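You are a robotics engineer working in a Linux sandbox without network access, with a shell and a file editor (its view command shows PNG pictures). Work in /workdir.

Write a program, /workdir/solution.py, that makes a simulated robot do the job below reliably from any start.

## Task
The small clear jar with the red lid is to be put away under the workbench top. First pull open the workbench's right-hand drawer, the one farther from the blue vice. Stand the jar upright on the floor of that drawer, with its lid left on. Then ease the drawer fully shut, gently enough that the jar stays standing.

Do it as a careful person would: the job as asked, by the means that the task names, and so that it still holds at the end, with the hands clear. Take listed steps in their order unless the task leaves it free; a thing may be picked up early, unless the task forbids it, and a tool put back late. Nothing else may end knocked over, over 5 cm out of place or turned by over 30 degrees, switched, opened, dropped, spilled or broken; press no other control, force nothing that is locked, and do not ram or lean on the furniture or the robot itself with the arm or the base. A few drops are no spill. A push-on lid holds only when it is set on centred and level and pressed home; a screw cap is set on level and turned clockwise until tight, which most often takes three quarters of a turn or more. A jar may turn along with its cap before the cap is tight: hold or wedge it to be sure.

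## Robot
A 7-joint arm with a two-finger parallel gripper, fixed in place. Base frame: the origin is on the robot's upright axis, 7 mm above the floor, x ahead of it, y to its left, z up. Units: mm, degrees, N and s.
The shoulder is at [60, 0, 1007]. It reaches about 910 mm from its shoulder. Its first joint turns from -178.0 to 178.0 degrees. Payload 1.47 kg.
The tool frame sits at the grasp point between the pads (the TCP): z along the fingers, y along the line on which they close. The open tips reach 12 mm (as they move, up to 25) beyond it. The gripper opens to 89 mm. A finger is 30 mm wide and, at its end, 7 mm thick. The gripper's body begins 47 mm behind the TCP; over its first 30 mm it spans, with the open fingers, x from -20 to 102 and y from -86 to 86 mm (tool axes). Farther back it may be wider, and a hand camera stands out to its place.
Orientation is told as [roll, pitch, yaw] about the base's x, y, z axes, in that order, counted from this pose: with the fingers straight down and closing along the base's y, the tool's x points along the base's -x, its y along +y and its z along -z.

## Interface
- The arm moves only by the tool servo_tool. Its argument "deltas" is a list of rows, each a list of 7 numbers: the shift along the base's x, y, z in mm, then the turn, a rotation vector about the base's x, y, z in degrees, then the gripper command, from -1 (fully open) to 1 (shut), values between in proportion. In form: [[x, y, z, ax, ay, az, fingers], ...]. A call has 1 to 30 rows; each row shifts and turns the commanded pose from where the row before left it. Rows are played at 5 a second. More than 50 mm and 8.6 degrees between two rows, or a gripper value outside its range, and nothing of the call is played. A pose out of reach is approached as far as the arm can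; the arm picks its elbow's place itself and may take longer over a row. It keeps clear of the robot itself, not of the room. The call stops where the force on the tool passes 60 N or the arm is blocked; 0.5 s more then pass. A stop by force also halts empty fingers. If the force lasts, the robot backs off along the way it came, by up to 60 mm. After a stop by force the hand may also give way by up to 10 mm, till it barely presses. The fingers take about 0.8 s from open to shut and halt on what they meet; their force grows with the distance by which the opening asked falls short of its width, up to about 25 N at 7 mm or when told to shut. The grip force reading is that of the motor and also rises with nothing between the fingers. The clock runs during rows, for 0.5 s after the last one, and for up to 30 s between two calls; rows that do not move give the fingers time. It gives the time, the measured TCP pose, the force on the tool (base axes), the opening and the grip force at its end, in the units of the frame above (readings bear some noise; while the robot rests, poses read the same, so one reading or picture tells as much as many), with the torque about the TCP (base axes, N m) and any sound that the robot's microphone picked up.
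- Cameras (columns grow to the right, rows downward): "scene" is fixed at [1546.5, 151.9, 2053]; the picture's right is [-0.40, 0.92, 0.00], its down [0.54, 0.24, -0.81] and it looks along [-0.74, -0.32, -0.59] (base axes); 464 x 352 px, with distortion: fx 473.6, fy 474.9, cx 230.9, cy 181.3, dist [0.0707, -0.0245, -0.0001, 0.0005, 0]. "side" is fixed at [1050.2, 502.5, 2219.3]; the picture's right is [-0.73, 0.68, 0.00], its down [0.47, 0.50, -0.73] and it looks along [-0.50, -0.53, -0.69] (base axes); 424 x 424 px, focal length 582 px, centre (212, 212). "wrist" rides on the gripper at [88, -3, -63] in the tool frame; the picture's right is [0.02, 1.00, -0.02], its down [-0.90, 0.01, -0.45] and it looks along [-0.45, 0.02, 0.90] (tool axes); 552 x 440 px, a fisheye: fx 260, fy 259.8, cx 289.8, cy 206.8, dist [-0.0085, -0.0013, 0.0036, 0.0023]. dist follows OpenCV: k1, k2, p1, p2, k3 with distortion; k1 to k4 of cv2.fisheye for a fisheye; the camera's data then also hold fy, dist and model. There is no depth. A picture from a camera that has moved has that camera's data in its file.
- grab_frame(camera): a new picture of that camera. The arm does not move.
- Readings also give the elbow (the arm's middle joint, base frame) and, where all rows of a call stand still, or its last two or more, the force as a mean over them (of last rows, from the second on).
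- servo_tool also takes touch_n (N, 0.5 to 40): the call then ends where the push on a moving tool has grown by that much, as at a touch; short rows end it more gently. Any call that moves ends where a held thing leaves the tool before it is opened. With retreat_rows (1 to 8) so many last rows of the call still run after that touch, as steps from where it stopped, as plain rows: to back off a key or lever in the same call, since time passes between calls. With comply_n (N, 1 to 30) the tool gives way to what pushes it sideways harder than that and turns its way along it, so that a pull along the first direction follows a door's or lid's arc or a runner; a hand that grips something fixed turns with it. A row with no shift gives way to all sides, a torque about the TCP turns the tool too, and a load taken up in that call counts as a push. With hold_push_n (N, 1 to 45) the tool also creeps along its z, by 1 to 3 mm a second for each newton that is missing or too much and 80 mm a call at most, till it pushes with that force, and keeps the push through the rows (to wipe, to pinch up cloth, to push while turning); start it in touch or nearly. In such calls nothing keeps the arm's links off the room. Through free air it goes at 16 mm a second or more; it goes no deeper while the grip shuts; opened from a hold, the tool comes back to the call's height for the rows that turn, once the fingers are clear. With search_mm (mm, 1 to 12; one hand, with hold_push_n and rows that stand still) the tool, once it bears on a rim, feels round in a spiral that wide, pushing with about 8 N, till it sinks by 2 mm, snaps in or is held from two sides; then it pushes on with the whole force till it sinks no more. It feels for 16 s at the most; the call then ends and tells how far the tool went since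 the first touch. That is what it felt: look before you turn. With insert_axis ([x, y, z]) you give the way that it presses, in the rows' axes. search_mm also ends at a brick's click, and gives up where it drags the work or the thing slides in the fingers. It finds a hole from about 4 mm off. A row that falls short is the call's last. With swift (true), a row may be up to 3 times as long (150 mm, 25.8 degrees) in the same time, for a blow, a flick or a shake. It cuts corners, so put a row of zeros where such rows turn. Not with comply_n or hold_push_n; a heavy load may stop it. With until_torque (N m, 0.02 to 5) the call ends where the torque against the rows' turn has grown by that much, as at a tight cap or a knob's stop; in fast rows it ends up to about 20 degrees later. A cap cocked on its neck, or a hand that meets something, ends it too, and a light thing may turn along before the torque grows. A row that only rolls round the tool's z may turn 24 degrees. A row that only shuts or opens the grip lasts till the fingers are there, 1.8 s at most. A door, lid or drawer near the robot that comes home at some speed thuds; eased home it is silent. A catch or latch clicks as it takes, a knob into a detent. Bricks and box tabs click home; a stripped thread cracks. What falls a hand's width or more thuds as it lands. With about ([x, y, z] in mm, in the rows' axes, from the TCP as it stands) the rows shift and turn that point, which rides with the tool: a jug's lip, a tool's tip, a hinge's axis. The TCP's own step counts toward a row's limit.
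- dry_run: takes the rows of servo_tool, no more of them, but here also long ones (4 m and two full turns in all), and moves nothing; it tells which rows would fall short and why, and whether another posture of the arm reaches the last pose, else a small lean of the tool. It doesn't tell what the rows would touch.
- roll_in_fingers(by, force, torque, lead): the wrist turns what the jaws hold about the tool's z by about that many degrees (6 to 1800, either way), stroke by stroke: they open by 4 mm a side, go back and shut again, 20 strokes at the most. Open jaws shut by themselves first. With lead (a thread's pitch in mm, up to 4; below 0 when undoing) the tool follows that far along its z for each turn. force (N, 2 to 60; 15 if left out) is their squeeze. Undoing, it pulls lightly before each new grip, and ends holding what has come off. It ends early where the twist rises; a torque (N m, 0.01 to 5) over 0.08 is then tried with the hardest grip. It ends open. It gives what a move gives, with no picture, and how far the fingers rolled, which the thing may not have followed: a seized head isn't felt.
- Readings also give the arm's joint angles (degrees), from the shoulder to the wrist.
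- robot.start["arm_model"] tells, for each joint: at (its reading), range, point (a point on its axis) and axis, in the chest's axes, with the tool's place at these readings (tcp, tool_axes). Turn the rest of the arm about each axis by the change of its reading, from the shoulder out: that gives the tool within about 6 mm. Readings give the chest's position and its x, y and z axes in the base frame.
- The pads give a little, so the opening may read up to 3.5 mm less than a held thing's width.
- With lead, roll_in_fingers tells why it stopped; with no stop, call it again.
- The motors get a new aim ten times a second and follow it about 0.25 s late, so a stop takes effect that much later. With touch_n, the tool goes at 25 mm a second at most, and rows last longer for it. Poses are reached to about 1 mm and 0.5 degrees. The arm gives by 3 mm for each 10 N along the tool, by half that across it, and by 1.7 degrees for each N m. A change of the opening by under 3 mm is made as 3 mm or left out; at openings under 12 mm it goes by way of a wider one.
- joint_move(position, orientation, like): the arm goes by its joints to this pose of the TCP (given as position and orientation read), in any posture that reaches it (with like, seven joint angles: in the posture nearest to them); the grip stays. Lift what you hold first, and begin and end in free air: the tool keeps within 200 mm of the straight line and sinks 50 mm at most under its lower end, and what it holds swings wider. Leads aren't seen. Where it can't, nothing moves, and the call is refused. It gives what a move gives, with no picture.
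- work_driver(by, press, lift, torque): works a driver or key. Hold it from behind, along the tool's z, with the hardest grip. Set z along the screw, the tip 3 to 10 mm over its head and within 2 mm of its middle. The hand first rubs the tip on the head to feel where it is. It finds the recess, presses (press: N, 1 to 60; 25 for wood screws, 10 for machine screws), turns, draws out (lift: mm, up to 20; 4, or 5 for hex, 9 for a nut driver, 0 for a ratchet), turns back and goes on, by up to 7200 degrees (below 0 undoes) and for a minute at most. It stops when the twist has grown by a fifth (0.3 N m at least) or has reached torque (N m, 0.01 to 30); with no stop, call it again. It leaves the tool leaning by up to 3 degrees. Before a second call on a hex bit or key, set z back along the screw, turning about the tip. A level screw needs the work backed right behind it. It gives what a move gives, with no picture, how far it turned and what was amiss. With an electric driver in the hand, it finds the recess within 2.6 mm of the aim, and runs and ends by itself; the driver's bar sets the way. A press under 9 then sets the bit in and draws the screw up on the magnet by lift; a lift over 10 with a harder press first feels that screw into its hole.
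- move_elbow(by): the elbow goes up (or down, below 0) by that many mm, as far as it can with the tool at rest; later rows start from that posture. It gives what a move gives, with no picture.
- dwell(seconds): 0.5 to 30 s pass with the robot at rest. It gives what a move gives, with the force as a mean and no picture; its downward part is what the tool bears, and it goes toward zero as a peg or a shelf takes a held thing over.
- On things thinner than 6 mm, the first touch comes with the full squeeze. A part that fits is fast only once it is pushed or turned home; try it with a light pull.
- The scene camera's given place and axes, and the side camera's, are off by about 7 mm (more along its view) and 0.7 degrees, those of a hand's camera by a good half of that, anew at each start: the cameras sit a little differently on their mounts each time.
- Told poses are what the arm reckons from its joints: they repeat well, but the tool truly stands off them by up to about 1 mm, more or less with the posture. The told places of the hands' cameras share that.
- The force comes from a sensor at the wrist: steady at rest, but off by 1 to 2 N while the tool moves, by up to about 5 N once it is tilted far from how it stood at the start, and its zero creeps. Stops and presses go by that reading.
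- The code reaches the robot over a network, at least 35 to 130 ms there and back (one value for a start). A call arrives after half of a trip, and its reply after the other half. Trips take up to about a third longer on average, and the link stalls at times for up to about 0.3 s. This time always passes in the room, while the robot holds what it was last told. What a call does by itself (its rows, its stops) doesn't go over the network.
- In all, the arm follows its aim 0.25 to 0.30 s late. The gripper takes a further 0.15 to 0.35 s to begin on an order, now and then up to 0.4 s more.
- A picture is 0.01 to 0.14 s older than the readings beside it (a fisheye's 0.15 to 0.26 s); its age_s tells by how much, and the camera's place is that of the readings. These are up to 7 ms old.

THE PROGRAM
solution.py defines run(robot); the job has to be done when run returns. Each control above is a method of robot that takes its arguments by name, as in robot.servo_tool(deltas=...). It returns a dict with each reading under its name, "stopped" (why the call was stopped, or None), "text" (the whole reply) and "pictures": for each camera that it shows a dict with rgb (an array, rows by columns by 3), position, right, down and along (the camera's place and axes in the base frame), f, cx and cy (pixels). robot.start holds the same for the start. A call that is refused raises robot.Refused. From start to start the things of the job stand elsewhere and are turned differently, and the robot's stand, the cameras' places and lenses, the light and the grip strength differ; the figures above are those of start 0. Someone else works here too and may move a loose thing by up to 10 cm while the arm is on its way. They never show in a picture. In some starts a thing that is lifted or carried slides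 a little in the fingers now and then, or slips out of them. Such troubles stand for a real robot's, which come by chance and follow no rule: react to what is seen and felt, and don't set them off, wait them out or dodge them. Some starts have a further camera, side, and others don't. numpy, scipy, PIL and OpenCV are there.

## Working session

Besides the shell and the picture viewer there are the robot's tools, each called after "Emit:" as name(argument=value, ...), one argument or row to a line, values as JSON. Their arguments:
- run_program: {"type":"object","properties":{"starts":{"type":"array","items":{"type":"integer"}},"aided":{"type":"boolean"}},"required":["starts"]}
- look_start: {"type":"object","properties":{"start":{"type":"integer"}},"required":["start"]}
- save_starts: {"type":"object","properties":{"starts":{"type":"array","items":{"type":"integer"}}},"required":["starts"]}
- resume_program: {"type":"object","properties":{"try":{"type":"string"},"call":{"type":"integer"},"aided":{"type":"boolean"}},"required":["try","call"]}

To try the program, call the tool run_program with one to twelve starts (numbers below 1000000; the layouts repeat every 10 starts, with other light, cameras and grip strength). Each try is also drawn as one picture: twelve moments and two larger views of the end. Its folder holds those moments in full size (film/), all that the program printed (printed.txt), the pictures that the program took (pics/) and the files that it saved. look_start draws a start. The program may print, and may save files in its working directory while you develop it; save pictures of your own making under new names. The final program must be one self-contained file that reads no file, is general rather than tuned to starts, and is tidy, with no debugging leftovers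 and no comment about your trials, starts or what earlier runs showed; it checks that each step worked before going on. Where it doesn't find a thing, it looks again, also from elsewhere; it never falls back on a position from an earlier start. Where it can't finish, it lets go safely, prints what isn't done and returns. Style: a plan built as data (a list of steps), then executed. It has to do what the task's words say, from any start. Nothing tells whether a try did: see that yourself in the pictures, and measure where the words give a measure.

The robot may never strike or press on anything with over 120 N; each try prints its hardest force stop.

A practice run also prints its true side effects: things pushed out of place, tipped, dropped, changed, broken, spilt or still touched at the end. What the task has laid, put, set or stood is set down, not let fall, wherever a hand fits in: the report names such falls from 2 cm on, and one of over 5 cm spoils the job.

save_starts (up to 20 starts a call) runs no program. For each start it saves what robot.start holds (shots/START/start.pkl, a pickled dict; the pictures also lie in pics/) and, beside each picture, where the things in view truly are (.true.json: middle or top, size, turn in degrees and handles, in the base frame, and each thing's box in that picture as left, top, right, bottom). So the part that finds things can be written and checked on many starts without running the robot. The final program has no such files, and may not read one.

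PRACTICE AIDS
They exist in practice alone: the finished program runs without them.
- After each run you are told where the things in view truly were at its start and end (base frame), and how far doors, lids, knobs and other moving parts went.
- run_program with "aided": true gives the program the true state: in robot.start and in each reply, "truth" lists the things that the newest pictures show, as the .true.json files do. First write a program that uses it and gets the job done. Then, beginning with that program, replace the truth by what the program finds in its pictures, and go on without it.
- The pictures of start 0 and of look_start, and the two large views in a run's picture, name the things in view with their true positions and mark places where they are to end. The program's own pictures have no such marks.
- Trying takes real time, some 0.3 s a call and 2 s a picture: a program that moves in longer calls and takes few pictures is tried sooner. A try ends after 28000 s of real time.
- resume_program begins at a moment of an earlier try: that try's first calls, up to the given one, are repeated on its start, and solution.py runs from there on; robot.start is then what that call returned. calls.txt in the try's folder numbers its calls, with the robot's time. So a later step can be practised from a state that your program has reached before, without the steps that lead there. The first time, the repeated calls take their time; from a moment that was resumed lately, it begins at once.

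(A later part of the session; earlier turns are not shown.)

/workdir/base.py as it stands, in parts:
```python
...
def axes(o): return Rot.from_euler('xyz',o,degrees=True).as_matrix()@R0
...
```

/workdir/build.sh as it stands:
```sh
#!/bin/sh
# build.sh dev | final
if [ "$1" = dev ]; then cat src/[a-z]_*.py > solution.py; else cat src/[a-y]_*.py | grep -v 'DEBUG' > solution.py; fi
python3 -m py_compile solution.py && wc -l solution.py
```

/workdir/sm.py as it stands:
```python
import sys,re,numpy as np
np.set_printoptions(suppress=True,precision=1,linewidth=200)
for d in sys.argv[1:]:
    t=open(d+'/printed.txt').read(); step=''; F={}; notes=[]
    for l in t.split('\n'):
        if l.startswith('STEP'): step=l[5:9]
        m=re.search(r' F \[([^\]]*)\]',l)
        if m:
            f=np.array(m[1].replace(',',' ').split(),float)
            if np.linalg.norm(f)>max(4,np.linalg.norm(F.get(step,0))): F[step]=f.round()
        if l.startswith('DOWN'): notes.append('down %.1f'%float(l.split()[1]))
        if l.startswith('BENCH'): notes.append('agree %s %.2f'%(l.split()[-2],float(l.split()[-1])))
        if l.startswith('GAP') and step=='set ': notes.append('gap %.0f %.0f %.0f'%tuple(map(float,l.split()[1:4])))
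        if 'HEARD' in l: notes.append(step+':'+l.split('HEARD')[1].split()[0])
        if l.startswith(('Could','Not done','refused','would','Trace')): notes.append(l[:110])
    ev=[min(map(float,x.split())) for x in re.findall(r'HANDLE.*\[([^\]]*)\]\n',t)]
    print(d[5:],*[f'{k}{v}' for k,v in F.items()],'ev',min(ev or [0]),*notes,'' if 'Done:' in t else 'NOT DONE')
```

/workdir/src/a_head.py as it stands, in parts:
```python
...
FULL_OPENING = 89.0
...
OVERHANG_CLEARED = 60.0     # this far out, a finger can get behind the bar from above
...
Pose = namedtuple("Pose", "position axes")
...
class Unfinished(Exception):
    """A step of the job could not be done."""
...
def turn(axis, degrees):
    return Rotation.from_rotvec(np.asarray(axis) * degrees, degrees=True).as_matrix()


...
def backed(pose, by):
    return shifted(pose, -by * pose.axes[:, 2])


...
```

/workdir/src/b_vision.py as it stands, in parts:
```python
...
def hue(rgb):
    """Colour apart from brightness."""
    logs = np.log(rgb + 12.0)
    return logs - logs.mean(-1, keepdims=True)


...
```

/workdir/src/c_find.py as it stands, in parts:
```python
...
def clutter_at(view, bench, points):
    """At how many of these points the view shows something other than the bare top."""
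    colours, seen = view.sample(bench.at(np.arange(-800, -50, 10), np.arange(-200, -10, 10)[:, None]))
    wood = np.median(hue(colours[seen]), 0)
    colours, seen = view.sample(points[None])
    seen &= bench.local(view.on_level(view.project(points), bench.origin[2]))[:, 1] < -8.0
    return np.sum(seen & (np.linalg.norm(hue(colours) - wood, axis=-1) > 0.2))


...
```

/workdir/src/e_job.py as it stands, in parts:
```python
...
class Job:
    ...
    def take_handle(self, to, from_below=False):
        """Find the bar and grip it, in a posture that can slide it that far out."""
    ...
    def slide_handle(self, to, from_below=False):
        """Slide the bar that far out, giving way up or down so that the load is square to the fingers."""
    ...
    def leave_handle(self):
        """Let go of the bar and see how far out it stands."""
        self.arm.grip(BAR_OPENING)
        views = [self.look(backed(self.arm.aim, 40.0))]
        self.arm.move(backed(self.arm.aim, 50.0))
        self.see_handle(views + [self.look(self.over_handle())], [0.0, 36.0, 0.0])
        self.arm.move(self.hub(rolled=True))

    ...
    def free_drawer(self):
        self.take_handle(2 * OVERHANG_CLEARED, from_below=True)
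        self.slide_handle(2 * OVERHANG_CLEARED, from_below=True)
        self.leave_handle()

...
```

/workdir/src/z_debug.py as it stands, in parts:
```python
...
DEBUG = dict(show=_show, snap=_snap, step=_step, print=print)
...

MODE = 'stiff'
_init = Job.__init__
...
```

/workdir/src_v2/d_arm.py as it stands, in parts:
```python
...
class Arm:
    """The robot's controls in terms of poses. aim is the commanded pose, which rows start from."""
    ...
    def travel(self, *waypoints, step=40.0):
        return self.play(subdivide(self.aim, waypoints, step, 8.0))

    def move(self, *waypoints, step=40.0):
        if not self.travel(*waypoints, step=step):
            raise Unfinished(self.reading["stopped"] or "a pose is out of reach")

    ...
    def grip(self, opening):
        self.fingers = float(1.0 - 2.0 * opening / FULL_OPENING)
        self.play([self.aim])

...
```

Emit:
run_program(
  starts=[36,38,41,42,39],
  aided=true,
)

```text
start 36: the program ran to its end; ended at 202 s after 164 calls; force stops 0; side effects: none; picture: runs/010_start36/film.png
truly, at the start (base frame, mm): right workbench drawer middle [656.0, -560.0, 735.0], slid to 0.0 (shut 0.0, open 544.0); nut jar middle [453.0, -560.0, 903.0], turned 17.0 degrees; spent battery tub middle [336.0, -694.0, 895.0], turned -144.0 degrees
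truly, at the end (base frame, mm): right workbench drawer middle [656.0, -560.0, 735.0], slid to 0.0 (shut 0.0, open 544.0); nut jar middle [621.0, -525.0, 750.0], turned 22.0 degrees; jar lid middle [621.0, -525.0, 790.0], turned 22.0 degrees; cross screwdriver middle [669.0, -611.0, 876.0], turned 30.0 degrees; spent battery tub middle [336.0, -694.0, 895.0], turned -144.0 degrees; hammer middle [910.0, -396.0, 875.0], turned -143.0 degrees
truly, parts that move: right workbench drawer slides from 0 (shut) to 544 (open) mm: 0 at the start, 0 to 288.1 on the way, 0 at the end

start 38: the program ran to its end; ended at 203 s after 162 calls; force stops 0; side effects: none; picture: runs/010_start38/film.png
truly, at the start (base frame, mm): right workbench drawer middle [757.0, 276.0, 736.0], slid to 88.1 (shut 0.0, open 544.0); nut jar middle [805.0, 177.0, 905.0], turned -95.0 degrees
truly, at the end (base frame, mm): right workbench drawer middle [844.0, 266.0, 736.0], slid to 0.2 (shut 0.0, open 544.0); cross screwdriver middle [882.0, 263.0, 875.0], turned 117.0 degrees; sanding block middle [856.0, 55.0, 876.0], turned -140.0 degrees; hammer middle [912.0, 593.0, 875.0], turned -98.0 degrees; spent battery tub middle [690.0, -86.0, 893.0], turned -70.0 degrees
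truly, parts that move: right workbench drawer slides from 0 (shut) to 544 (open) mm: 88.1 at the start, -0 to 299.3 on the way, 0.2 at the end; started screw turns from 0 (shut) to 1656 (open) degrees: 0 at the start, 0 to 0 on the way, 0 at the end; parts scale tare button slides from 0 (shut) to 2 (open) mm: -0 at the start, -0 to -0 on the way, -0 at the end

start 41: the program ran to its end; ended at 213 s after 161 calls; force stops 0; side effects: none; picture: runs/010_start41/film.png
truly, at the start (base frame, mm): right workbench drawer middle [655.0, -646.0, 731.0], slid to 0.0 (shut 0.0, open 544.0); nut jar middle [495.0, -648.0, 899.0], turned -134.0 degrees; jar lid middle [495.0, -648.0, 938.0], turned -134.0 degrees
truly, at the end (base frame, mm): right workbench drawer middle [655.0, -646.0, 731.0], slid to 0.0 (shut 0.0, open 544.0); nut jar middle [625.0, -619.0, 746.0], turned -130.0 degrees; cross screwdriver middle [647.0, -669.0, 872.0], turned 53.0 degrees; jar lid middle [625.0, -619.0, 785.0], turned -130.0 degrees; hammer middle [903.0, -490.0, 871.0], turned -161.0 degrees
truly, parts that move: right workbench drawer slides from 0 (shut) to 544 (open) mm: 0 at the start, 0 to 300.8 on the way, 0 at the end; started screw turns from 0 (shut) to 1656 (open) degrees: 0 at the start, 0 to 0 on the way, 0 at the end

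start 42: the program ran to its end; ended at 208 s after 163 calls; force stops 0; side effects: none; picture: runs/010_start42/film.png
truly, at the start (base frame, mm): right workbench drawer middle [752.0, 548.0, 742.0], slid to 0.0 (shut 0.0, open 544.0); nut jar middle [590.0, 458.0, 907.0], turned -76.0 degrees; jar lid middle [590.0, 458.0, 944.0], turned -76.0 degrees
truly, at the end (base frame, mm): right workbench drawer middle [752.0, 548.0, 742.0], slid to 0.0 (shut 0.0, open 544.0); nut jar middle [732.0, 524.0, 754.0], turned -78.0 degrees; cross screwdriver middle [728.0, 557.0, 882.0], turned 168.0 degrees; jar lid middle [732.0, 524.0, 791.0], turned -78.0 degrees; sanding block middle [885.0, 431.0, 882.0], turned -78.0 degrees; hammer middle [623.0, 757.0, 882.0], turned -38.0 degrees; spent battery tub middle [925.0, 275.0, 904.0], turned -33.0 degrees
truly, parts that move: right workbench drawer slides from 0 (shut) to 544 (open) mm: 0 at the start, 0 to 321 on the way, 0 at the end

start 39: the program ran to its end; ended at 215 s after 164 calls; force stops 0; side effects: none; picture: runs/010_start39/film.png
truly, at the start (base frame, mm): right workbench drawer middle [137.0, -927.0, 733.0], slid to 0.0 (shut 0.0, open 544.0); nut jar middle [54.0, -840.0, 900.0], turned -133.0 degrees; spent battery tub middle [-186.0, -829.0, 893.0], turned 142.0 degrees
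truly, at the end (base frame, mm): right workbench drawer middle [137.0, -927.0, 733.0], slid to 0.1 (shut 0.0, open 544.0); nut jar middle [130.0, -939.0, 747.0], turned -135.0 degrees; cross screwdriver middle [75.0, -960.0, 874.0], turned 47.0 degrees; hammer middle [401.0, -973.0, 873.0], turned 177.0 degrees; jar lid middle [130.0, -939.0, 786.0], turned -135.0 degrees; sanding block middle [-62.0, -944.0, 873.0], turned 144.0 degrees; spent battery tub middle [-186.0, -829.0, 893.0], turned 142.0 degrees
truly, parts that move: right workbench drawer slides from 0 (shut) to 544 (open) mm: 0 at the start, 0 to 334.3 on the way, 0.1 at the end; started screw turns from 0 (shut) to 1656 (open) degrees: 0 at the start, 0 to 0 on the way, 0 at the end
```

```bash
cd /workdir && python3 sm.py runs/010*; sed -n '/STEP hook/,/STEP pull/p' runs/010_start41/printed.txt | cut -c1-200; tac runs/010_start41/printed.txt | sed '/STEP ease/q' | tac | cut -c1-200
```

```text
010_start36 hook[  2. -13.  -3.] pull[  6. -14.   8.] ease[ 2. 25.  9.] ev 38.0 agree 798 0.43 down 0.8 Could not ease the drawer shut: TEST slip. ease:click 
010_start38 hook[  1.   1. -11.] ease[ 5. 19.  8.] ev 26.0 agree 817 0.34 down 5.4 Could not ease the drawer shut: TEST slip. ease:click 
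010_start39 hook[ 2. -0. -8.] ease[ 1. 22.  6.] ev 33.0 agree 743 0.65 down 0.4 Could not ease the drawer shut: TEST slip. ease:click 
010_start41 hook[  0. -18.  -8.] pull[ -1. -20.  -7.] ease[ 2. 29.  9.] ev 39.0 agree 721 0.29 down -0.2 Could not ease the drawer shut: TEST slip. ease:click 
010_start42 hook[-4.  0. -4.] pull[-5.  0. -2.] ease[-0.  3.  6.] ev 36.0 agree 577 0.73 Could not hook the stiff drawer from below: a pose is out of reach. down -0.2 Could not ease the drawer shut: TEST slip. ease:click 
STEP hook the stiff drawer from below
posture [-36.9   9.4   0.   94.5 -29.8  60.5 -59.3] [(-75, inf), (-60, 74.9), (-45, 21.0), (-30, 10.1), (-15, 6.7), (0, 5.8), (15, 7.5), (30, 14.0), (45, 18806.4), (60, inf), (75, 116296.1)]
  t 25.8 1 p [-459.8   29.7  230.1] err [ 0.  -0.3  0.1] F [-0.5 -0.7 -0.8] op 88.7 0.1 J [-39   9   2  94 -30  61 -59]   
  t 27.6 1 p [-459.6   29.9  229.8] err [-0.2  0.  -0.3] F [ 0.  -0.4 -0.8] op 31.6 0.0 J [-39   9   2  94 -30  61 -59]   
  t 29.4 6 p [-550.1  190.2  119.2] err [-0.1  0.3 -0.8] F [-0.8 -0.3 -0.6] op 31.6 0.1 J [-30 -11  11 136 -49  47 -19]   
  t 30.5 2 p [-550.   190.3  119.3] err [-0.2  0.3 -0.7] F [-0.3 -0.3 -0.5] op 31.6 0.0 J [-30 -11  11 136 -49  47 -19]   
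  snap 6
HANDLE [-463.   -14.2 -102. ] [46.]
  t 34.0 12 p [-503.    77.9 -163.8] err [-0.6  0.8 -0.3] F [ 0.5 -0.2 -0.3] op 31.6 0.1 J [ -20   88    2   91 -126  122  100]   
  t 35.0 2 p [-503.3   78.1 -163.5] err [-0.5  1.1  0. ] F [ 0.  -0.4 -0.7] op 31.6 0.1 J [ -20   87    2   91 -126  122  100]   
  snap 7
  t 36.2 2 p [-482.4   31.4 -132.8] err [-0.9  0.9 -0.8] F [ 0.2  0.  -0.9] op 31.6 0.0 J [ -22   83   -2   91 -129  116   99]   
  t 37.3 2 p [-482.1   31.  -132.2] err [-0.9  0.4 -0.2] F [ 0.2 -0.3 -0.8] op 31.6 0.1 J [ -22   83   -3   91 -129  116   99]   
  snap 8
HANDLE [-462.2  -12.   -99.8] [44. 47. 44.]
  t 40.2 10 p [-464.4   -5.6 -103.4] err [-0.7  0.6  0.1] F [ 0.3  0.1 -1. ] op 31.6 0.1 J [ -25   79   -5   90 -132  111   98] {'touch_n': 8.0}  
  t 41.6 1 p [-464.7   -7.9 -106.4] err [ 0.9 -1.  -2.9] F [ -0.4 -11.   -3.6] op 11.6 20.6 J [ -25   80   -5   90 -132  111   98]   
  t 43.3 5 p [-464.6   23.  -106.5] err [ 2.1 -2.7 -3. ] F [ -0.1 -18.3  -6.1] op 11.6 20.6 J [ -24   78   -4   96 -130  114  100]   
  t 45.0 5 p [-464.7   55.7 -106.3] err [ 2.4 -2.9 -2.9] F [ -0.9 -18.5  -7.5] op 11.6 21.6 J [ -22   76   -3  102 -127  118  103]   
  t 46.6 5 p [-464.5   88.6 -106.6] err [ 2.2 -3.1 -3.1] F [  0.1 -17.7  -7.5] op 11.6 21.0 J [ -22   75    0  108 -125  123  106]   
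  t 48.3 5 p [-464.4  122.5 -106.6] err [ 1.6 -2.5 -3. ] F [  0.  -18.   -8.2] op 11.6 21.1 J [ -21   74    2  113 -122  126  109]   
  t 50.0 1 p [-464.4  122.4 -106.6] err [ 1.7 -2.6 -3. ] F [ 0.3 -0.4 -0.9] op 32.5 0.1 J [ -21   74    2  112 -122  126  108]   
  t 51.0 2 p [-478.5  157.6 -123.8] err [-0.5  0.9  0.8] F [ 0.3 -0.5 -1.1] op 32.5 0.1 J [ -19   78    5  112 -117  130  111]   
  t 52.1 2 p [-478.1  157.9 -124. ] err [-1.   0.9  0.6] F [ 0.2 -0.2 -0.9] op 32.5 0.0 J [ -19   78    5  112 -117  131  111]   
  snap 9
  t 53.3 2 p [-495.9  196.6 -150.1] err [-0.3  1.1  0.8] F [ 0.2  0.  -0.9] op 32.5 0.2 J [ -18   84    9  109 -114  135  113]   
  t 56.4 12 p [-552.2  192.1  120.8] err [-1.3  1.6  0.8] F [-0.4 -0.  -0.8] op 32.5 0.1 J [-33 -11  14 136 -48  47 -20]   
  t 57.5 2 p [-552.1  191.8  120.7] err [-1.2  1.4  0.7] F [-0.2  0.1 -0.7] op 32.5 0.0 J [-33 -11  14 136 -48  47 -20]   
  snap 10
HANDLE [-462.2  112.5  -99.8] [39. 51.]
  t 59.5 6 p [-460.2   31.7  230.6] err [-0.9  1.5  0.6] F [-0.  -0.1 -0.6] op 32.5 0.0 J [-39   9   3  94 -30  61 -59]   
STEP pull the right-hand drawer open
STEP ease the drawer shut
posture [-36.9   9.4   0.   94.5 -29.8  60.5 -59.3] [(-75, inf), (-60, 44.2), (-45, 14.5), (-30, 7.7), (-15, 5.5), (0, 5.1), (15, 7.0), (30, 13.0), (45, inf), (60, inf), (75, 217660.1)]
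  t 177.9 1 p [-460.2   29.8  230.4] err [ 0.3 -0.   0.4] F [-0.1 -0.3 -0.6] op 31.9 0.1 J [-34   9  -4  94 -29  60 -60]   
  t 178.9 1 p [-460.    30.   230.3] err [-0.3  0.  -0.1] F [-0.2 -0.4 -0.7] op 31.9 0.2 J [-34   9  -4  95 -29  60 -60]   
  t 180.7 6 p [-542.7  190.6  119.7] err [-0.2  0.6 -0.3] F [ 0.2 -0.1 -0.9] op 31.9 0.0 J [-25 -12   5 137 -50  47 -19]   
  t 181.8 2 p [-542.5  190.1  119.7] err [-0.1  0.1 -0.3] F [-0.1 -0.2 -0.6] op 31.9 0.2 J [-25 -12   5 137 -50  47 -20]   
  snap 24
HANDLE [-460.    54.  -105.8] [58.]
  t 185.2 12 p [-500.6  145.6 -167.5] err [ 0.2  0.7 -0.2] F [ 0.4 -0.5 -0.7] op 31.9 0.0 J [ -18   87    5  100 -119  129  108]   
  t 186.2 2 p [-499.9  145.5 -167.4] err [-0.3  0.2 -0.1] F [ 0.3 -0.3 -0.6] op 31.9 0.1 J [ -18   87    5  100 -119  129  108]   
  snap 25
  t 187.4 2 p [-479.2   99.1 -136.1] err [-0.6  0.3 -0.3] F [ 0.2 -0.5 -1. ] op 31.9 0.1 J [ -20   81    1  102 -123  124  106]   
  t 188.5 2 p [-479.3   99.4 -135.7] err [-0.7  0.6  0.1] F [ 0.4 -0.3 -0.8] op 31.9 0.0 J [ -20   81    1  102 -123  124  106]   
  snap 26
HANDLE [-460.8   59.2 -102.8] [52. 46. 42.]
  t 191.4 10 p [-462.7   65.2 -106.3] err [-0.6  0.1  0.2] F [ 0.4 -0.2 -0.9] op 31.9 0.0 J [ -22   76   -3  103 -126  119  105] {'touch_n': 8.0}  
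  t 192.9 1 p [-462.8   64.4 -107.5] err [-0.  -0.5 -1. ] F [ 0.3 -3.5 -0.8] op 11.9 21.3 J [ -22   76   -3  103 -126  119  105]   
  t 194.6 5 p [-462.8   39.5 -107.8] err [-5.2  6.  -1.3] F [ 1.9 20.9  5. ] op 11.6 21.1 J [ -22   78   -4   98 -127  116  102]   
  t 196.2 5 p [-462.7    2.7 -107.5] err [-3.   3.1 -0.7] F [ 0.7 11.9  3. ] op 11.6 21.4 J [ -24   80   -5   91 -130  112   99]   
  t 197.5 3 p [-462.6   -2.3 -107.8] err [-2.4  2.3 -1. ] F [0.1 8.4 1.8] op 11.6 20.5 J [ -24   80   -5   90 -131  112   99]   
  t 198.8 3 p [-462.9   -4.9 -107.4] err [-3.1  3.5 -0.6] F [ 0.7 10.4  2.3] op 11.6 21.2 J [ -24   80   -6   89 -131  111   99]   
  t 200.0 3 p [-463.    -6.8 -107.7] err [-4.3  5.3 -0.9] F [ 1.4 20.1  6.6] op 11.6 20.6 J [ -24   81   -6   89 -131  111   98]  HEARD click 
  t 201.3 3 p [-463.    -6.9 -107.7] err [-6.8  8.3 -0.9] F [ 1.7 29.2  9.2] op 11.6 20.8 J [ -24   81   -6   88 -131  111   98]   
  t 203.4 1 p [-463.    -6.8 -107.7] err [-6.8  8.4 -0.9] F [ 0.6 -0.4 -0.6] op 31.6 0.1 J [ -24   81   -6   88 -131  111   98]   
  t 204.5 2 p [-476.6   14.7 -128.1] err [-0.9  0.7 -0.3] F [ 0.6 -0.6 -0.8] op 31.6 0.0 J [ -22   83   -4   89 -129  113   99]   
  t 205.5 2 p [-476.6   14.7 -128.2] err [-0.9  0.7 -0.4] F [ 0.6 -0.4 -0.8] op 31.6 0.1 J [ -22   83   -4   89 -129  113   99]   
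  snap 27
  t 206.8 2 p [-493.7   54.3 -154. ] err [-1.2  1.3  0.1] F [ 0.2 -0.5 -0.4] op 31.6 0.1 J [ -20   86   -2   90 -126  118  101]   
  t 210.0 12 p [-550.8  191.3  119.2] err [-0.8  1.1 -0.8] F [-0.9 -0.  -0.5] op 31.6 0.0 J [-24 -11   4 136 -50  48 -18]   
  t 211.1 2 p [-550.   191.1  119.1] err [-1.3  0.4 -0.9] F [-0.4 -0.2 -0.6] op 31.6 0.0 J [-24 -11   4 136 -50  48 -18]   
  snap 28
HANDLE [-460.8  -12.2 -102.8] [40. 41.]
  t 213.4 6 p [-459.2   31.3  228. ] err [-1.4  0.6 -2. ] F [-0.2 -0.3 -0.6] op 31.6 0.1 J [-31   9  -7  95 -28  60 -60]   
Done: the jar stands in the right-hand drawer, and the drawer is shut.
                                                                                                                                                                                                        
```

```bash
cd /workdir && sed -n '/STEP hook/,/STEP pull/p' runs/010_start42/printed.txt | cut -c1-330 | tail -14; sed -n '/STEP take/,/STEP see/p' runs/010_start38/printed.txt | cut -c1-300; grep -h -A8 'STEP find the workbench' runs/010_start36/printed.txt | cut -c1-160
```

```text
  t 43.8 1 p [-464.    -7.9 -104.4] err [-0.2 -0.  -1.7] F [-1.5 -2.6 -0.9] op 11.6 26.6 J [  59   77   -8   95 -137  111  103]   
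  t 45.4 5 p [-464.2   26.1 -104.3] err [-0.8 -0.2 -1.6] F [-0.8 -1.4 -1.8] op 11.6 26.8 J [  60   75   -7  102 -135  115  105]   
  t 46.9 5 p [-464.3   59.3 -104. ] err [-0.7 -0.  -1.2] F [-0.3  0.2 -2.4] op 11.6 26.6 J [  61   74   -6  108 -133  119  108]   
  t 49.3 5 p [-464.2   92.7 -104.2] err [-0.7 -0.1 -1.1] F [-3.1 -1.7 -3.8] op 11.6 26.0 J [  62   73   -4  114 -130  123  111]   
  t 50.9 5 p [-464.4  126.2 -104.2] err [-0.9 -0.  -0.7] F [-4.2  0.2 -3.8] op 11.6 26.6 J [  62   72   -1  119 -128  128  114]   
  t 52.9 1 p [-464.1  125.3 -103.4] err [0.  0.3 0.1] F [-1.8  0.1 -0.9] op 32.3 0.0 J [  62   72   -2  119 -128  128  114]   
  t 54.3 2 p [-476.8  156.8 -124.6] err [ 0.4 -0.7 -0.1] F [-1.5  0.2 -0.9] op 32.3 0.0 J [  82   78  -12  116 -107  116  123]   
  t 55.3 2 p [-476.9  156.6 -124.9] err [ 0.4 -0.5 -0.4] F [-1.7  0.3 -0.5] op 32.3 0.2 J [  82   78  -12  116 -107  116  123]   
  snap 10
  t 56.2 2 p [-476.9  156.6 -124.8] err [41.5 10.5 26. ] F [-1.6 -0.  -1.1] op 32.3 0.1 J [  82   78  -12  116 -107  116  123]    out of reach, approached as far as the arm can: row 1 (row 1: the arm would meet the robot's body; short by 25.0 mm and 0.0 degrees)
Could not hook the stiff drawer from below: a pose is out of reach.
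  t 57.0 5 p [-476.9  156.6 -124.8] err [57.4 15.6 36.9] F [-1.8  0.1 -0.9] op 32.3 0.0 J [  82   78  -12  116 -107  116  123]    out of reach, approached as far as the arm can: row 1 (row 1: the arm would meet the robot's body; short by 14.0 mm and 0.0 degrees)
  t 59.0 7 p [-477.4  157.3  139.5] err [-0.8  0.  -0.5] F [-1.5  0.2 -0.9] op 32.3 0.0 J [  95   22  -31  153 -129  108  103]    the wrist leant on something, up to 9 N
STEP pull the right-hand drawer open
STEP take hold of the jar
PLACE [-455.5   95.6  -87.4] 25.73589654107485
posture [ 35.2   4.5   0.   99.1 -18.4  56.4  44.4] [(-75, 9.0), (-60, 19.1), (-45, 109.5), (-30, 0.6), (-15, 0.4), (0, 0.3), (15, 0.4), (30, 0.4), (45, 0.5), (60, 1.5), (75, 10.8)]
  t 103.2 1 p [-459.5   30.2  230.1] err [-0.2 -0.5  0.1] F [-0.1 -0.1  0.2] op 88.8 0.0 J [ 38   4  -2  99 -18  57  44]   
  t 105.8 6 p [-368.2 -176.8  182.9] err [0.2 1.4 0.6] F [ 0.6  0.3 -0.2] op 88.8 0.1 J [20 32 -6 70 -6 53 20]   
  t 107.3 1 p [-367.  -177.1  147.9] err [0.3 0.2 1.4] F [ 0.5  0.1 -0.2] op 88.8 0.1 J [20 32 -6 75 -6 48 20]   
  t 109.1 2 p [-367.2 -176.8  146.5] err [ 0.1  0.4 -0. ] F [0.2 0.3 0. ] op 88.8 0.1 J [20 32 -6 75 -6 48 20]   
  snap 19
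JAR [804.8 176.8 952.5] [0. 0. 1.] 33.6 [-370.7 -219.6   91.3] 0.98
GRIPS [(-3, 0, 26, 41, 2), (0, 0, 29, 41, 2), (1, -15, 26, 41, 2), (2, 15, 26, 41, 3), (3, 0, 32, 40, 2), (4, -15, 29, 41, 2)]
  t 110.7 2 p [-359.1 -187.8  128.6] err [0.4 0.1 0.2] F [ 0.8  0.  -0.3] op 88.8 0.1 J [13 34  1 76 -1 44  0]   
  t 114.3 15 p [-370.4 -216.5   65.1] err [ 0.4  0.9 -0.4] F [ 0.3  0.5 -0.5] op 88.8 0.1 J [13 44  1 70 -1 40  0] {'touch_n': 6.0}  
  t 115.3 2 p [-370.4 -216.3   65.3] err [ 0.2  0.9 -0.2] F [ 0.4  0.5 -0.4] op 88.8 0.1 J [13 44  1 70 -1 40  0]   
  snap 20
INPLACE 0.9888888888888889
  t 117.3 1 p [-370.3 -216.4   65.4] err [ 0.3  0.8 -0.1] F [ 0.7  0.3 -0.4] op 68.4 28.0 J [13 44  1 70 -1 40  0]   
STEP set the jar down in the drawer
PLACE [-455.5   95.6  -87.5] 25.773107024229887
  t 123.9 30 p [-456.5   94.5   26. ] err [ 1.2  0.9 -0.9] F [ 0.5  0.2 -0.8] op 67.2 25.5 J [ 42   8  -4 127 -36  30  74]   
  t 125.5 5 p [-456.8   94.6  -48.3] err [ 1.1  1.2 -0.8] F [ 0.2 -0.  -0.7] op 67.2 25.9 J [ 43  18  -7 128 -47  21  85]   
  t 128.9 19 p [-457.    93.9  -82.1] err [ 1.8  1.3 20.4] F [0.4 0.6 0.2] op 67.2 25.1 J [ 45  23 -10 127 -52  17  91] {'touch_n': 4.0}  stopped in row 14: the force on the tool changed by as much as was asked; the commanded pose now lies on the row's line, as far along as the tool got
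DOWN 5.385845401447227
  t 130.3 1 p [-457.    93.9  -82.1] err [0. 0. 0.] F [ 0.3  0.4 -0.3] op 88.8 0.1 J [ 45  23 -10 127 -52  17  91]   
  t 131.8 5 p [-455.7  125.5  -19.3] err [-0.8 -1.1 -0. ] F [ 0.4  0.2 -0.2] op 88.8 0.0 J [ 45  11  -6 132 -45  25  84]   
  t 133.2 4 p [-455.6  125.8  140.1] err [-1.1 -1.1  0.1] F [-0.1  0.3 -0.4] op 88.8 0.1 J [ 44  -5  -2 123 -27  47  66]   
STEP see the jar standing there
STEP find the workbench
  t 0.8 1 p [49.0, -424.4, 1126.4] err [ 0.3  0.5 -0.5] F [0.2, 0.1, 0.0] op 88.9 0.1 J [-91  -9   0 101   0  89  89]   
posture [-74.3 -19.1 -15.  122.2  -9.1  38.5   6.5] [(-45, 0.2), (-30, 0.1), (-15, 0.1), (0, 0.2), (15, 0.4), (30, 1.2), (45, 9.4)]
  t 3.2 1 p [46.1, -520.3, 1146.4] err [-0.  -0.4 -0.5] F [0.2, -0.2, 0.5] op 88.9 0.2 J [-74 -19 -16 122  -9  38   6]   
  t 4.3 2 p [46.1, -520.4, 1146.6] err [ 0.  -0.1  0.2] F [0.2, -0.1, 0.6] op 88.9 0.0 J [-74 -19 -16 122  -9  38   6]   
  snap 0
posture [-42.5 -18.4   0.  122.3  -0.   38.1  -0. ] [(-45, 0.2), (-30, 0.1), (-15, 0.1), (0, 0.1), (15, 0.1), (30, 0.2), (45, 0.3)]
  t 6.6 1 p [443.2, -352.3, 1146.7] err [-0.3 -0.9 -0.2] F [-0.1, 0.1, -0.3] op 88.9 0.1 J [-44 -18   2 122   1  38  -1]   
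  t 8.5 2 p [443.3, -351.2, 1146.9] err [0.1 1.1 0.2] F [-0.3, 0.0, -0.1] op 88.9 0.1 J [-44 -18   2 122   1  38  -1]   
```

```bash
cd /workdir && cat > ed.py <<'E'
def sub(f,a,b):
    t=open(f).read(); assert t.count(a)==1,(f,a,t.count(a)); open(f,'w').write(t.replace(a,b))
E
python3 - <<'E'
from ed import sub
sub('src/e_job.py','''        self.take_handle(2 * OVERHANG_CLEARED, from_below=True)
        self.slide_handle(2 * OVERHANG_CLEARED, from_below=True)
''','''        self.take_handle(OVERHANG_CLEARED + 10.0, from_below=True)
        self.slide_handle(OVERHANG_CLEARED + 10.0, from_below=True)
''')
sub('src/e_job.py',"        self.arm.move(backed(self.arm.aim, 50.0))\n","        self.arm.move(backed(self.arm.aim, 30.0))\n")
sub('src/z_debug.py',"MODE = 'stiff'","MODE = 'drop'")
open('src/z_debug.py','a').write('''_move = Arm.move
def _test_move(self, *way, step=40.0):
    if DEBUG['mode'] == 'drop' and DEBUG['name'].startswith('set the') and len(way) == 3:
        DEBUG['mode'] = None
        k = int(abs(self.robot.start['position'][0]) * 10) % 4
        job = DEBUG['job']; print('TEST drop kind', k)
        if k == 0: _move(self, way[0], step=step)
        if k == 1: _move(self, Pose(way[0].position, turn(way[0].axes[:, 1], 40) @ way[0].axes), step=step)
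        if k == 2: _move(self, *way, step=step)
        if k == 3: _move(self, *way[:2], step=step)
        self.grip(FULL_OPENING); self.travel(backed(self.aim, 30.0)); self.grip(0.0)
        raise Unfinished('TEST drop')
    _move(self, *way, step=step)
Arm.move = _test_move
''')
E
sh build.sh dev; for d in runs/009*; do echo $d $(head -3 $d/calls.txt | cut -c1-100 | tail -1); done | head -3
```

```text
1054 solution.py
runs/009_start36 3 3.2 s dry_run
runs/009_start37 3 4.3 s dry_run
runs/009_start38 3 4.4 s dry_run
```

Emit:
run_program(
  starts=[36,37,38,39,40,41,42,43],
  aided=true,
)

```text
start 36: the program ran to its end; ended at 252 s after 205 calls; force stops 0; side effects: nut jar tipped; nut jar was dropped, not set down; picture: runs/011_start36/film.png
truly, at the start (base frame, mm): right workbench drawer middle [656.0, -560.0, 735.0], slid to 0.0 (shut 0.0, open 544.0); nut jar middle [453.0, -560.0, 903.0], turned 17.0 degrees; spent battery tub middle [336.0, -694.0, 895.0], turned -144.0 degrees
truly, at the end (base frame, mm): right workbench drawer middle [473.0, -343.0, 735.0], slid to 284.0 (shut 0.0, open 544.0); nut jar middle [339.0, -370.0, 741.0], turned -64.0 degrees; right workbench drawer inside top [547.0, -430.0, 707.0], turned -140.0 degrees; jar lid middle [303.0, -387.0, 741.0], turned -64.0 degrees; cable clip box middle [179.0, -429.0, 728.0], turned -141.0 degrees; hinge box middle [324.0, -559.0, 724.0], turned -119.0 degrees; spent battery tub middle [336.0, -694.0, 895.0], turned -144.0 degrees; cross screwdriver middle [669.0, -611.0, 876.0], turned 30.0 degrees; sanding block middle [505.0, -749.0, 875.0], turned -139.0 degrees
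truly, parts that move: right workbench drawer slides from 0 (shut) to 544 (open) mm: 0 at the start, 0 to 284 on the way, 284 at the end

start 37: the program ran to its end; ended at 196 s after 148 calls; force stops 0; side effects: none; picture: runs/011_start37/film.png
truly, at the start (base frame, mm): right workbench drawer middle [748.0, -389.0, 742.0], slid to 62.8 (shut 0.0, open 544.0); nut jar middle [596.0, -561.0, 905.0], turned 111.0 degrees; spent battery tub middle [494.0, -642.0, 900.0], turned -122.0 degrees; jar lid middle [596.0, -561.0, 941.0], turned 111.0 degrees
truly, at the end (base frame, mm): right workbench drawer middle [797.0, -428.0, 742.0], slid to 0.0 (shut 0.0, open 544.0); nut jar middle [760.0, -397.0, 752.0], turned 143.0 degrees; cross screwdriver middle [794.0, -420.0, 883.0], turned 60.0 degrees; jar lid middle [760.0, -397.0, 788.0], turned 143.0 degrees; sanding block middle [718.0, -605.0, 881.0], turned -116.0 degrees; hammer middle [1036.0, -236.0, 881.0], turned -137.0 degrees
truly, parts that move: right workbench drawer slides from 0 (shut) to 544 (open) mm: 62.8 at the start, -0 to 289.4 on the way, 0 at the end

start 38: the program ran to its end; ended at 217 s after 179 calls; force stops 0; side effects: nut jar tipped; nut jar was dropped, not set down; nut jar was let fall 17 cm into its place; picture: runs/011_start38/film.png
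truly, at the start (base frame, mm): right workbench drawer middle [757.0, 276.0, 736.0], slid to 88.1 (shut 0.0, open 544.0); nut jar middle [805.0, 177.0, 905.0], turned -95.0 degrees
truly, at the end (base frame, mm): right workbench drawer middle [554.0, 300.0, 736.0], slid to 292.3 (shut 0.0, open 544.0); nut jar middle [528.0, 191.0, 742.0], turned 180.0 degrees; jar lid middle [528.0, 151.0, 742.0], turned 180.0 degrees
truly, parts that move: right workbench drawer slides from 0 (shut) to 544 (open) mm: 88.1 at the start, 87 to 292.3 on the way, 292.3 at the end; started screw turns from 0 (shut) to 1656 (open) degrees: 0 at the start, 0 to 0 on the way, 0 at the end; parts scale tare button slides from 0 (shut) to 2 (open) mm: -0 at the start, -0 to -0 on the way, -0 at the end

start 39: the program ran to its end; ended at 240 s after 188 calls; force stops 0; side effects: nut jar tipped; picture: runs/011_start39/film.png
truly, at the start (base frame, mm): right workbench drawer middle [137.0, -927.0, 733.0], slid to 0.0 (shut 0.0, open 544.0); nut jar middle [54.0, -840.0, 900.0], turned -133.0 degrees; spent battery tub middle [-186.0, -829.0, 893.0], turned 142.0 degrees
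truly, at the end (base frame, mm): right workbench drawer middle [151.0, -594.0, 733.0], slid to 333.2 (shut 0.0, open 544.0); nut jar middle [49.0, -815.0, 891.0], turned 175.0 degrees; right workbench drawer inside top [146.0, -709.0, 705.0], turned 178.0 degrees; jar lid middle [52.0, -776.0, 891.0], turned 175.0 degrees
truly, parts that move: right workbench drawer slides from 0 (shut) to 544 (open) mm: 0 at the start, 0 to 333.2 on the way, 333.2 at the end; started screw turns from 0 (shut) to 1656 (open) degrees: 0 at the start, 0 to 0 on the way, 0 at the end

start 40: the program ran to its end; ended at 195 s after 154 calls; force stops 0; side effects: none; picture: runs/011_start40/film.png
truly, at the start (base frame, mm): right workbench drawer middle [192.0, -897.0, 728.0], slid to 0.0 (shut 0.0, open 544.0); nut jar middle [285.0, -822.0, 893.0], turned 76.0 degrees
truly, at the end (base frame, mm): right workbench drawer middle [192.0, -897.0, 728.0], slid to 0.0 (shut 0.0, open 544.0); nut jar middle [190.0, -920.0, 740.0], turned 65.0 degrees; cross screwdriver middle [167.0, -913.0, 867.0], turned -12.0 degrees; hammer middle [469.0, -902.0, 868.0], turned -156.0 degrees; jar lid middle [190.0, -920.0, 777.0], turned 65.0 degrees
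truly, parts that move: right workbench drawer slides from 0 (shut) to 544 (open) mm: 0 at the start, 0 to 333.6 on the way, 0 at the end; started screw turns from 0 (shut) to 1656 (open) degrees: 0 at the start, 0 to 0 on the way, 0 at the end; started nail slides from 0 (shut) to 24 (open) mm: 0 at the start, 0 to 0 on the way, 0 at the end; parts scale tare button slides from 0 (shut) to 2 (open) mm: -0 at the start, -0 to -0 on the way, -0 at the end

start 41: the program ran to its end; ended at 216 s after 177 calls; force stops 0; side effects: nut jar tipped; nut jar was dropped, not set down; nut jar was let fall 18 cm into its place; picture: runs/011_start41/film.png
truly, at the start (base frame, mm): right workbench drawer middle [655.0, -646.0, 731.0], slid to 0.0 (shut 0.0, open 544.0); nut jar middle [495.0, -648.0, 899.0], turned -134.0 degrees; jar lid middle [495.0, -648.0, 938.0], turned -134.0 degrees
truly, at the end (base frame, mm): right workbench drawer middle [474.0, -415.0, 731.0], slid to 293.6 (shut 0.0, open 544.0); nut jar middle [366.0, -440.0, 736.0], turned -41.0 degrees; right workbench drawer inside top [545.0, -505.0, 703.0], turned -142.0 degrees; cross screwdriver middle [647.0, -669.0, 872.0], turned 53.0 degrees; jar lid middle [341.0, -470.0, 736.0], turned -41.0 degrees
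truly, parts that move: right workbench drawer slides from 0 (shut) to 544 (open) mm: 0 at the start, 0 to 293.6 on the way, 293.6 at the end; started screw turns from 0 (shut) to 1656 (open) degrees: 0 at the start, 0 to 0 on the way, 0 at the end

start 42: the program ran to its end; ended at 199 s after 153 calls; force stops 0; side effects: none; picture: runs/011_start42/film.png
truly, at the start (base frame, mm): right workbench drawer middle [752.0, 548.0, 742.0], slid to 0.0 (shut 0.0, open 544.0); nut jar middle [590.0, 458.0, 907.0], turned -76.0 degrees; jar lid middle [590.0, 458.0, 944.0], turned -76.0 degrees
truly, at the end (base frame, mm): right workbench drawer middle [752.0, 548.0, 742.0], slid to 0.0 (shut 0.0, open 544.0); nut jar middle [640.0, 636.0, 754.0], turned -77.0 degrees; cross screwdriver middle [728.0, 557.0, 882.0], turned 168.0 degrees; jar lid middle [640.0, 636.0, 791.0], turned -77.0 degrees; sanding block middle [885.0, 431.0, 882.0], turned -78.0 degrees; hammer middle [623.0, 757.0, 882.0], turned -38.0 degrees
truly, parts that move: right workbench drawer slides from 0 (shut) to 544 (open) mm: 0 at the start, 0 to 318 on the way, 0 at the end

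start 43: the program ran to its end; ended at 199 s after 148 calls; force stops 0; side effects: none; picture: runs/011_start43/film.png
truly, at the start (base frame, mm): right workbench drawer middle [148.0, -892.0, 731.0], slid to 0.0 (shut 0.0, open 544.0); nut jar middle [144.0, -803.0, 894.0], turned 154.0 degrees; jar lid middle [144.0, -803.0, 929.0], turned 154.0 degrees; spent battery tub middle [-181.0, -776.0, 891.0], turned 170.0 degrees; cross screwdriver middle [128.0, -911.0, 872.0], turned -23.0 degrees
truly, at the end (base frame, mm): right workbench drawer middle [148.0, -892.0, 731.0], slid to 0.0 (shut 0.0, open 544.0); nut jar middle [142.0, -881.0, 741.0], turned 149.0 degrees; cross screwdriver middle [128.0, -911.0, 872.0], turned -23.0 degrees; hammer middle [405.0, -931.0, 870.0], turned 158.0 degrees; jar lid middle [142.0, -881.0, 776.0], turned 149.0 degrees; spent battery tub middle [-181.0, -776.0, 891.0], turned 170.0 degrees
truly, parts that move: right workbench drawer slides from 0 (shut) to 544 (open) mm: 0 at the start, 0 to 327.4 on the way, 0 at the end; started screw turns from 0 (shut) to 1656 (open) degrees: 0 at the start, 0 to 0 on the way, 0 at the end; parts scale tare button slides from 0 (shut) to 2 (open) mm: -0 at the start, -0 to -0 on the way, -0 at the end; started nail slides from 0 (shut) to 24 (open) mm: 0 at the start, 0 to 0 on the way, 0 at the end
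```

```bash
cd /workdir && for s in 36 38 39 41 42; do echo == $s; sed -n '/TEST drop kind/,$p' runs/011_start$s/printed.txt | grep -v '^  \|^posture\|^STEP' | cut -c1-220 | head -16; done
```

```text
== 36
TEST drop kind 3
Could not set the jar down in the drawer: TEST drop.
ROOM -474.25 [ 0.  0.  0.  0.  0.  0. 27. 68. 75. 75. 75. 75.]
JAR none False
JAR none False
JAR none False
JAR none False
JAR [ 308.5 -383.9  738.2] [0.9 0.5 0. ] 32.6 [-312.6  110.4 -120.4] 0.77
GRIPS [(36, 0, 50, 7, 0), (37, 0, 53, 8, 0), (41, 0, 56, 7, 0), (45, 0, 59, 7, 0), (49, 0, 62, 6, 0)]
PLACE [-474.3   52.6  -92.1] 20.002323634984776
JAR none True
Could not take hold of the jar: the jar is no longer where it was.
ROOM -477.25 [ 0.  0.  0.  0.  0.  0. 29. 67. 73. 73. 73. 73.]
JAR none False
JAR none False
JAR none False
== 38
TEST drop kind 3
Could not set the jar down in the drawer: TEST drop.
ROOM -467.5 [ 0.  0.  0.  0.  0.  1. 17. 23. 42. 71. 71. 71.]
JAR none False
JAR none False
JAR none False
JAR none False
JAR [527.2 156.6 741.4] [-0.  1.  0.] 33.3 [-316.9   54.  -119.7] 0.72
GRIPS []
Could not take hold of the jar: the hand can't get at the jar.
ROOM -470.5 [ 0.  0.  0.  0.  0.  1. 17. 23. 42. 71. 71. 71.]
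JAR none False
JAR none False
JAR none False
JAR none False
JAR [527.7 156.7 741.4] [-0.  1.  0.] 33.2 [-317.1   53.5 -119.8] 0.71
== 39
TEST drop kind 1
Could not set the jar down in the drawer: TEST drop.
ROOM -454.75 [ 0.  0.  0.  0.  0.  0.  0. 11. 20. 29. 48. 48.]
JAR none False
JAR none False
JAR none False
JAR none False
JAR [  52.7 -771.8  888.7] [0.1 1.  0. ] 32.1 [-366.6  -95.5   32.1] 1.02
GRIPS [(35, 0, 50, 13, 24), (35, 0, 53, 14, 23), (37, 0, 56, 14, 21), (40, 0, 59, 14, 24), (45, 0, 47, 6, 27)]
PLACE [-454.8   61.1  -93.4] 33.71312714838598
JAR [  53.6 -786.5  888.8] [-0.1 -1.   0. ] 32.2 [-368.  -110.1   32.2] 0.91
GRIPS []
Could not take hold of the jar: the hand can't get at the jar.
ROOM -454.75 [ 0.  0.  0.  0.  0.  0.  0. 10. 20. 28. 48. 48.]
JAR none False
JAR none False
== 41
TEST drop kind 3
Could not set the jar down in the drawer: TEST drop.
ROOM -486.25 [ 0.  0.  0.  0.  0.  3. 46. 62. 68. 68. 68. 68.]
JAR none False
JAR none False
JAR none False
JAR none False
JAR [ 344.2 -465.8  734.8] [0.6 0.8 0. ] 31.7 [-325.8   86.1 -121.3] 0.69
GRIPS []
Could not take hold of the jar: the hand can't get at the jar.
ROOM -483.25 [ 0.  0.  0.  0.  0.  4. 45. 62. 68. 68. 68. 68.]
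JAR none False
JAR none False
JAR none False
JAR none False
JAR [ 344.6 -465.5  735. ] [0.6 0.8 0. ] 31.9 [-326.3   86.1 -121.1] 0.68
== 42
TEST drop kind 2
Could not set the jar down in the drawer: TEST drop.
ROOM -601.0 [ 0.  3. 53. 62. 62. 62. 62. 62. 62. 62. 43. 31.]
JAR [477.9 326.2 795. ] [0. 0. 1.] 30.1 [-460.3  104.5  -71.1] 1.03
GRIPS [(-4, 0, 26, 29, 0), (-1, 0, 29, 25, 0), (0, -15, 26, 26, 0), (0, 15, 26, 26, 0), (2, 0, 32, 21, 0), (4, -15, 29, 22, 0)]
PLACE [-601.   101.1  -96.9] 31.580424644682125
JAR [481.  326.7 796.7] [0. 0. 1.] 30.8 [-458.8  101.7  -69.3] 1.0
numpy/_core/fromnumeric.py:3860: RuntimeWarning: Mean of empty slice.
numpy/_core/_methods.py:136: RuntimeWarning: invalid value encountered in divide
GRIPS [(-4, 0, 26, 32, 0), (-1, 0, 29, 28, 0), (0, -15, 26, 29, 0), (0, 15, 26, 29, 0), (2, 0, 32, 24, 0), (4, -15, 29, 25, 0)]
INPLACE 1.0
PLACE [-601.   104.8  -95.1] 32.98578931590225
DOWN 0.5209230583479894
JAR [390.4 440.5 793.9] [0. 0. 1.] 29.7 [-604.3  101.1  -72.1] 1.0
HANDLE [-459.2  301.5 -100.5] [64.]
HANDLE [-456.2  300.8 -103.5] [64. 52. 54.]
```

```bash
cd /workdir && python3 - <<'E'
from ed import sub
sub('src/c_find.py','''    wood = np.median(hue(colours[seen]), 0)
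''','''    if not seen.any():
        return 0
    wood = np.median(hue(colours[seen]), 0)
''')
E
sh build.sh dev
```

```text
1056 solution.py
```

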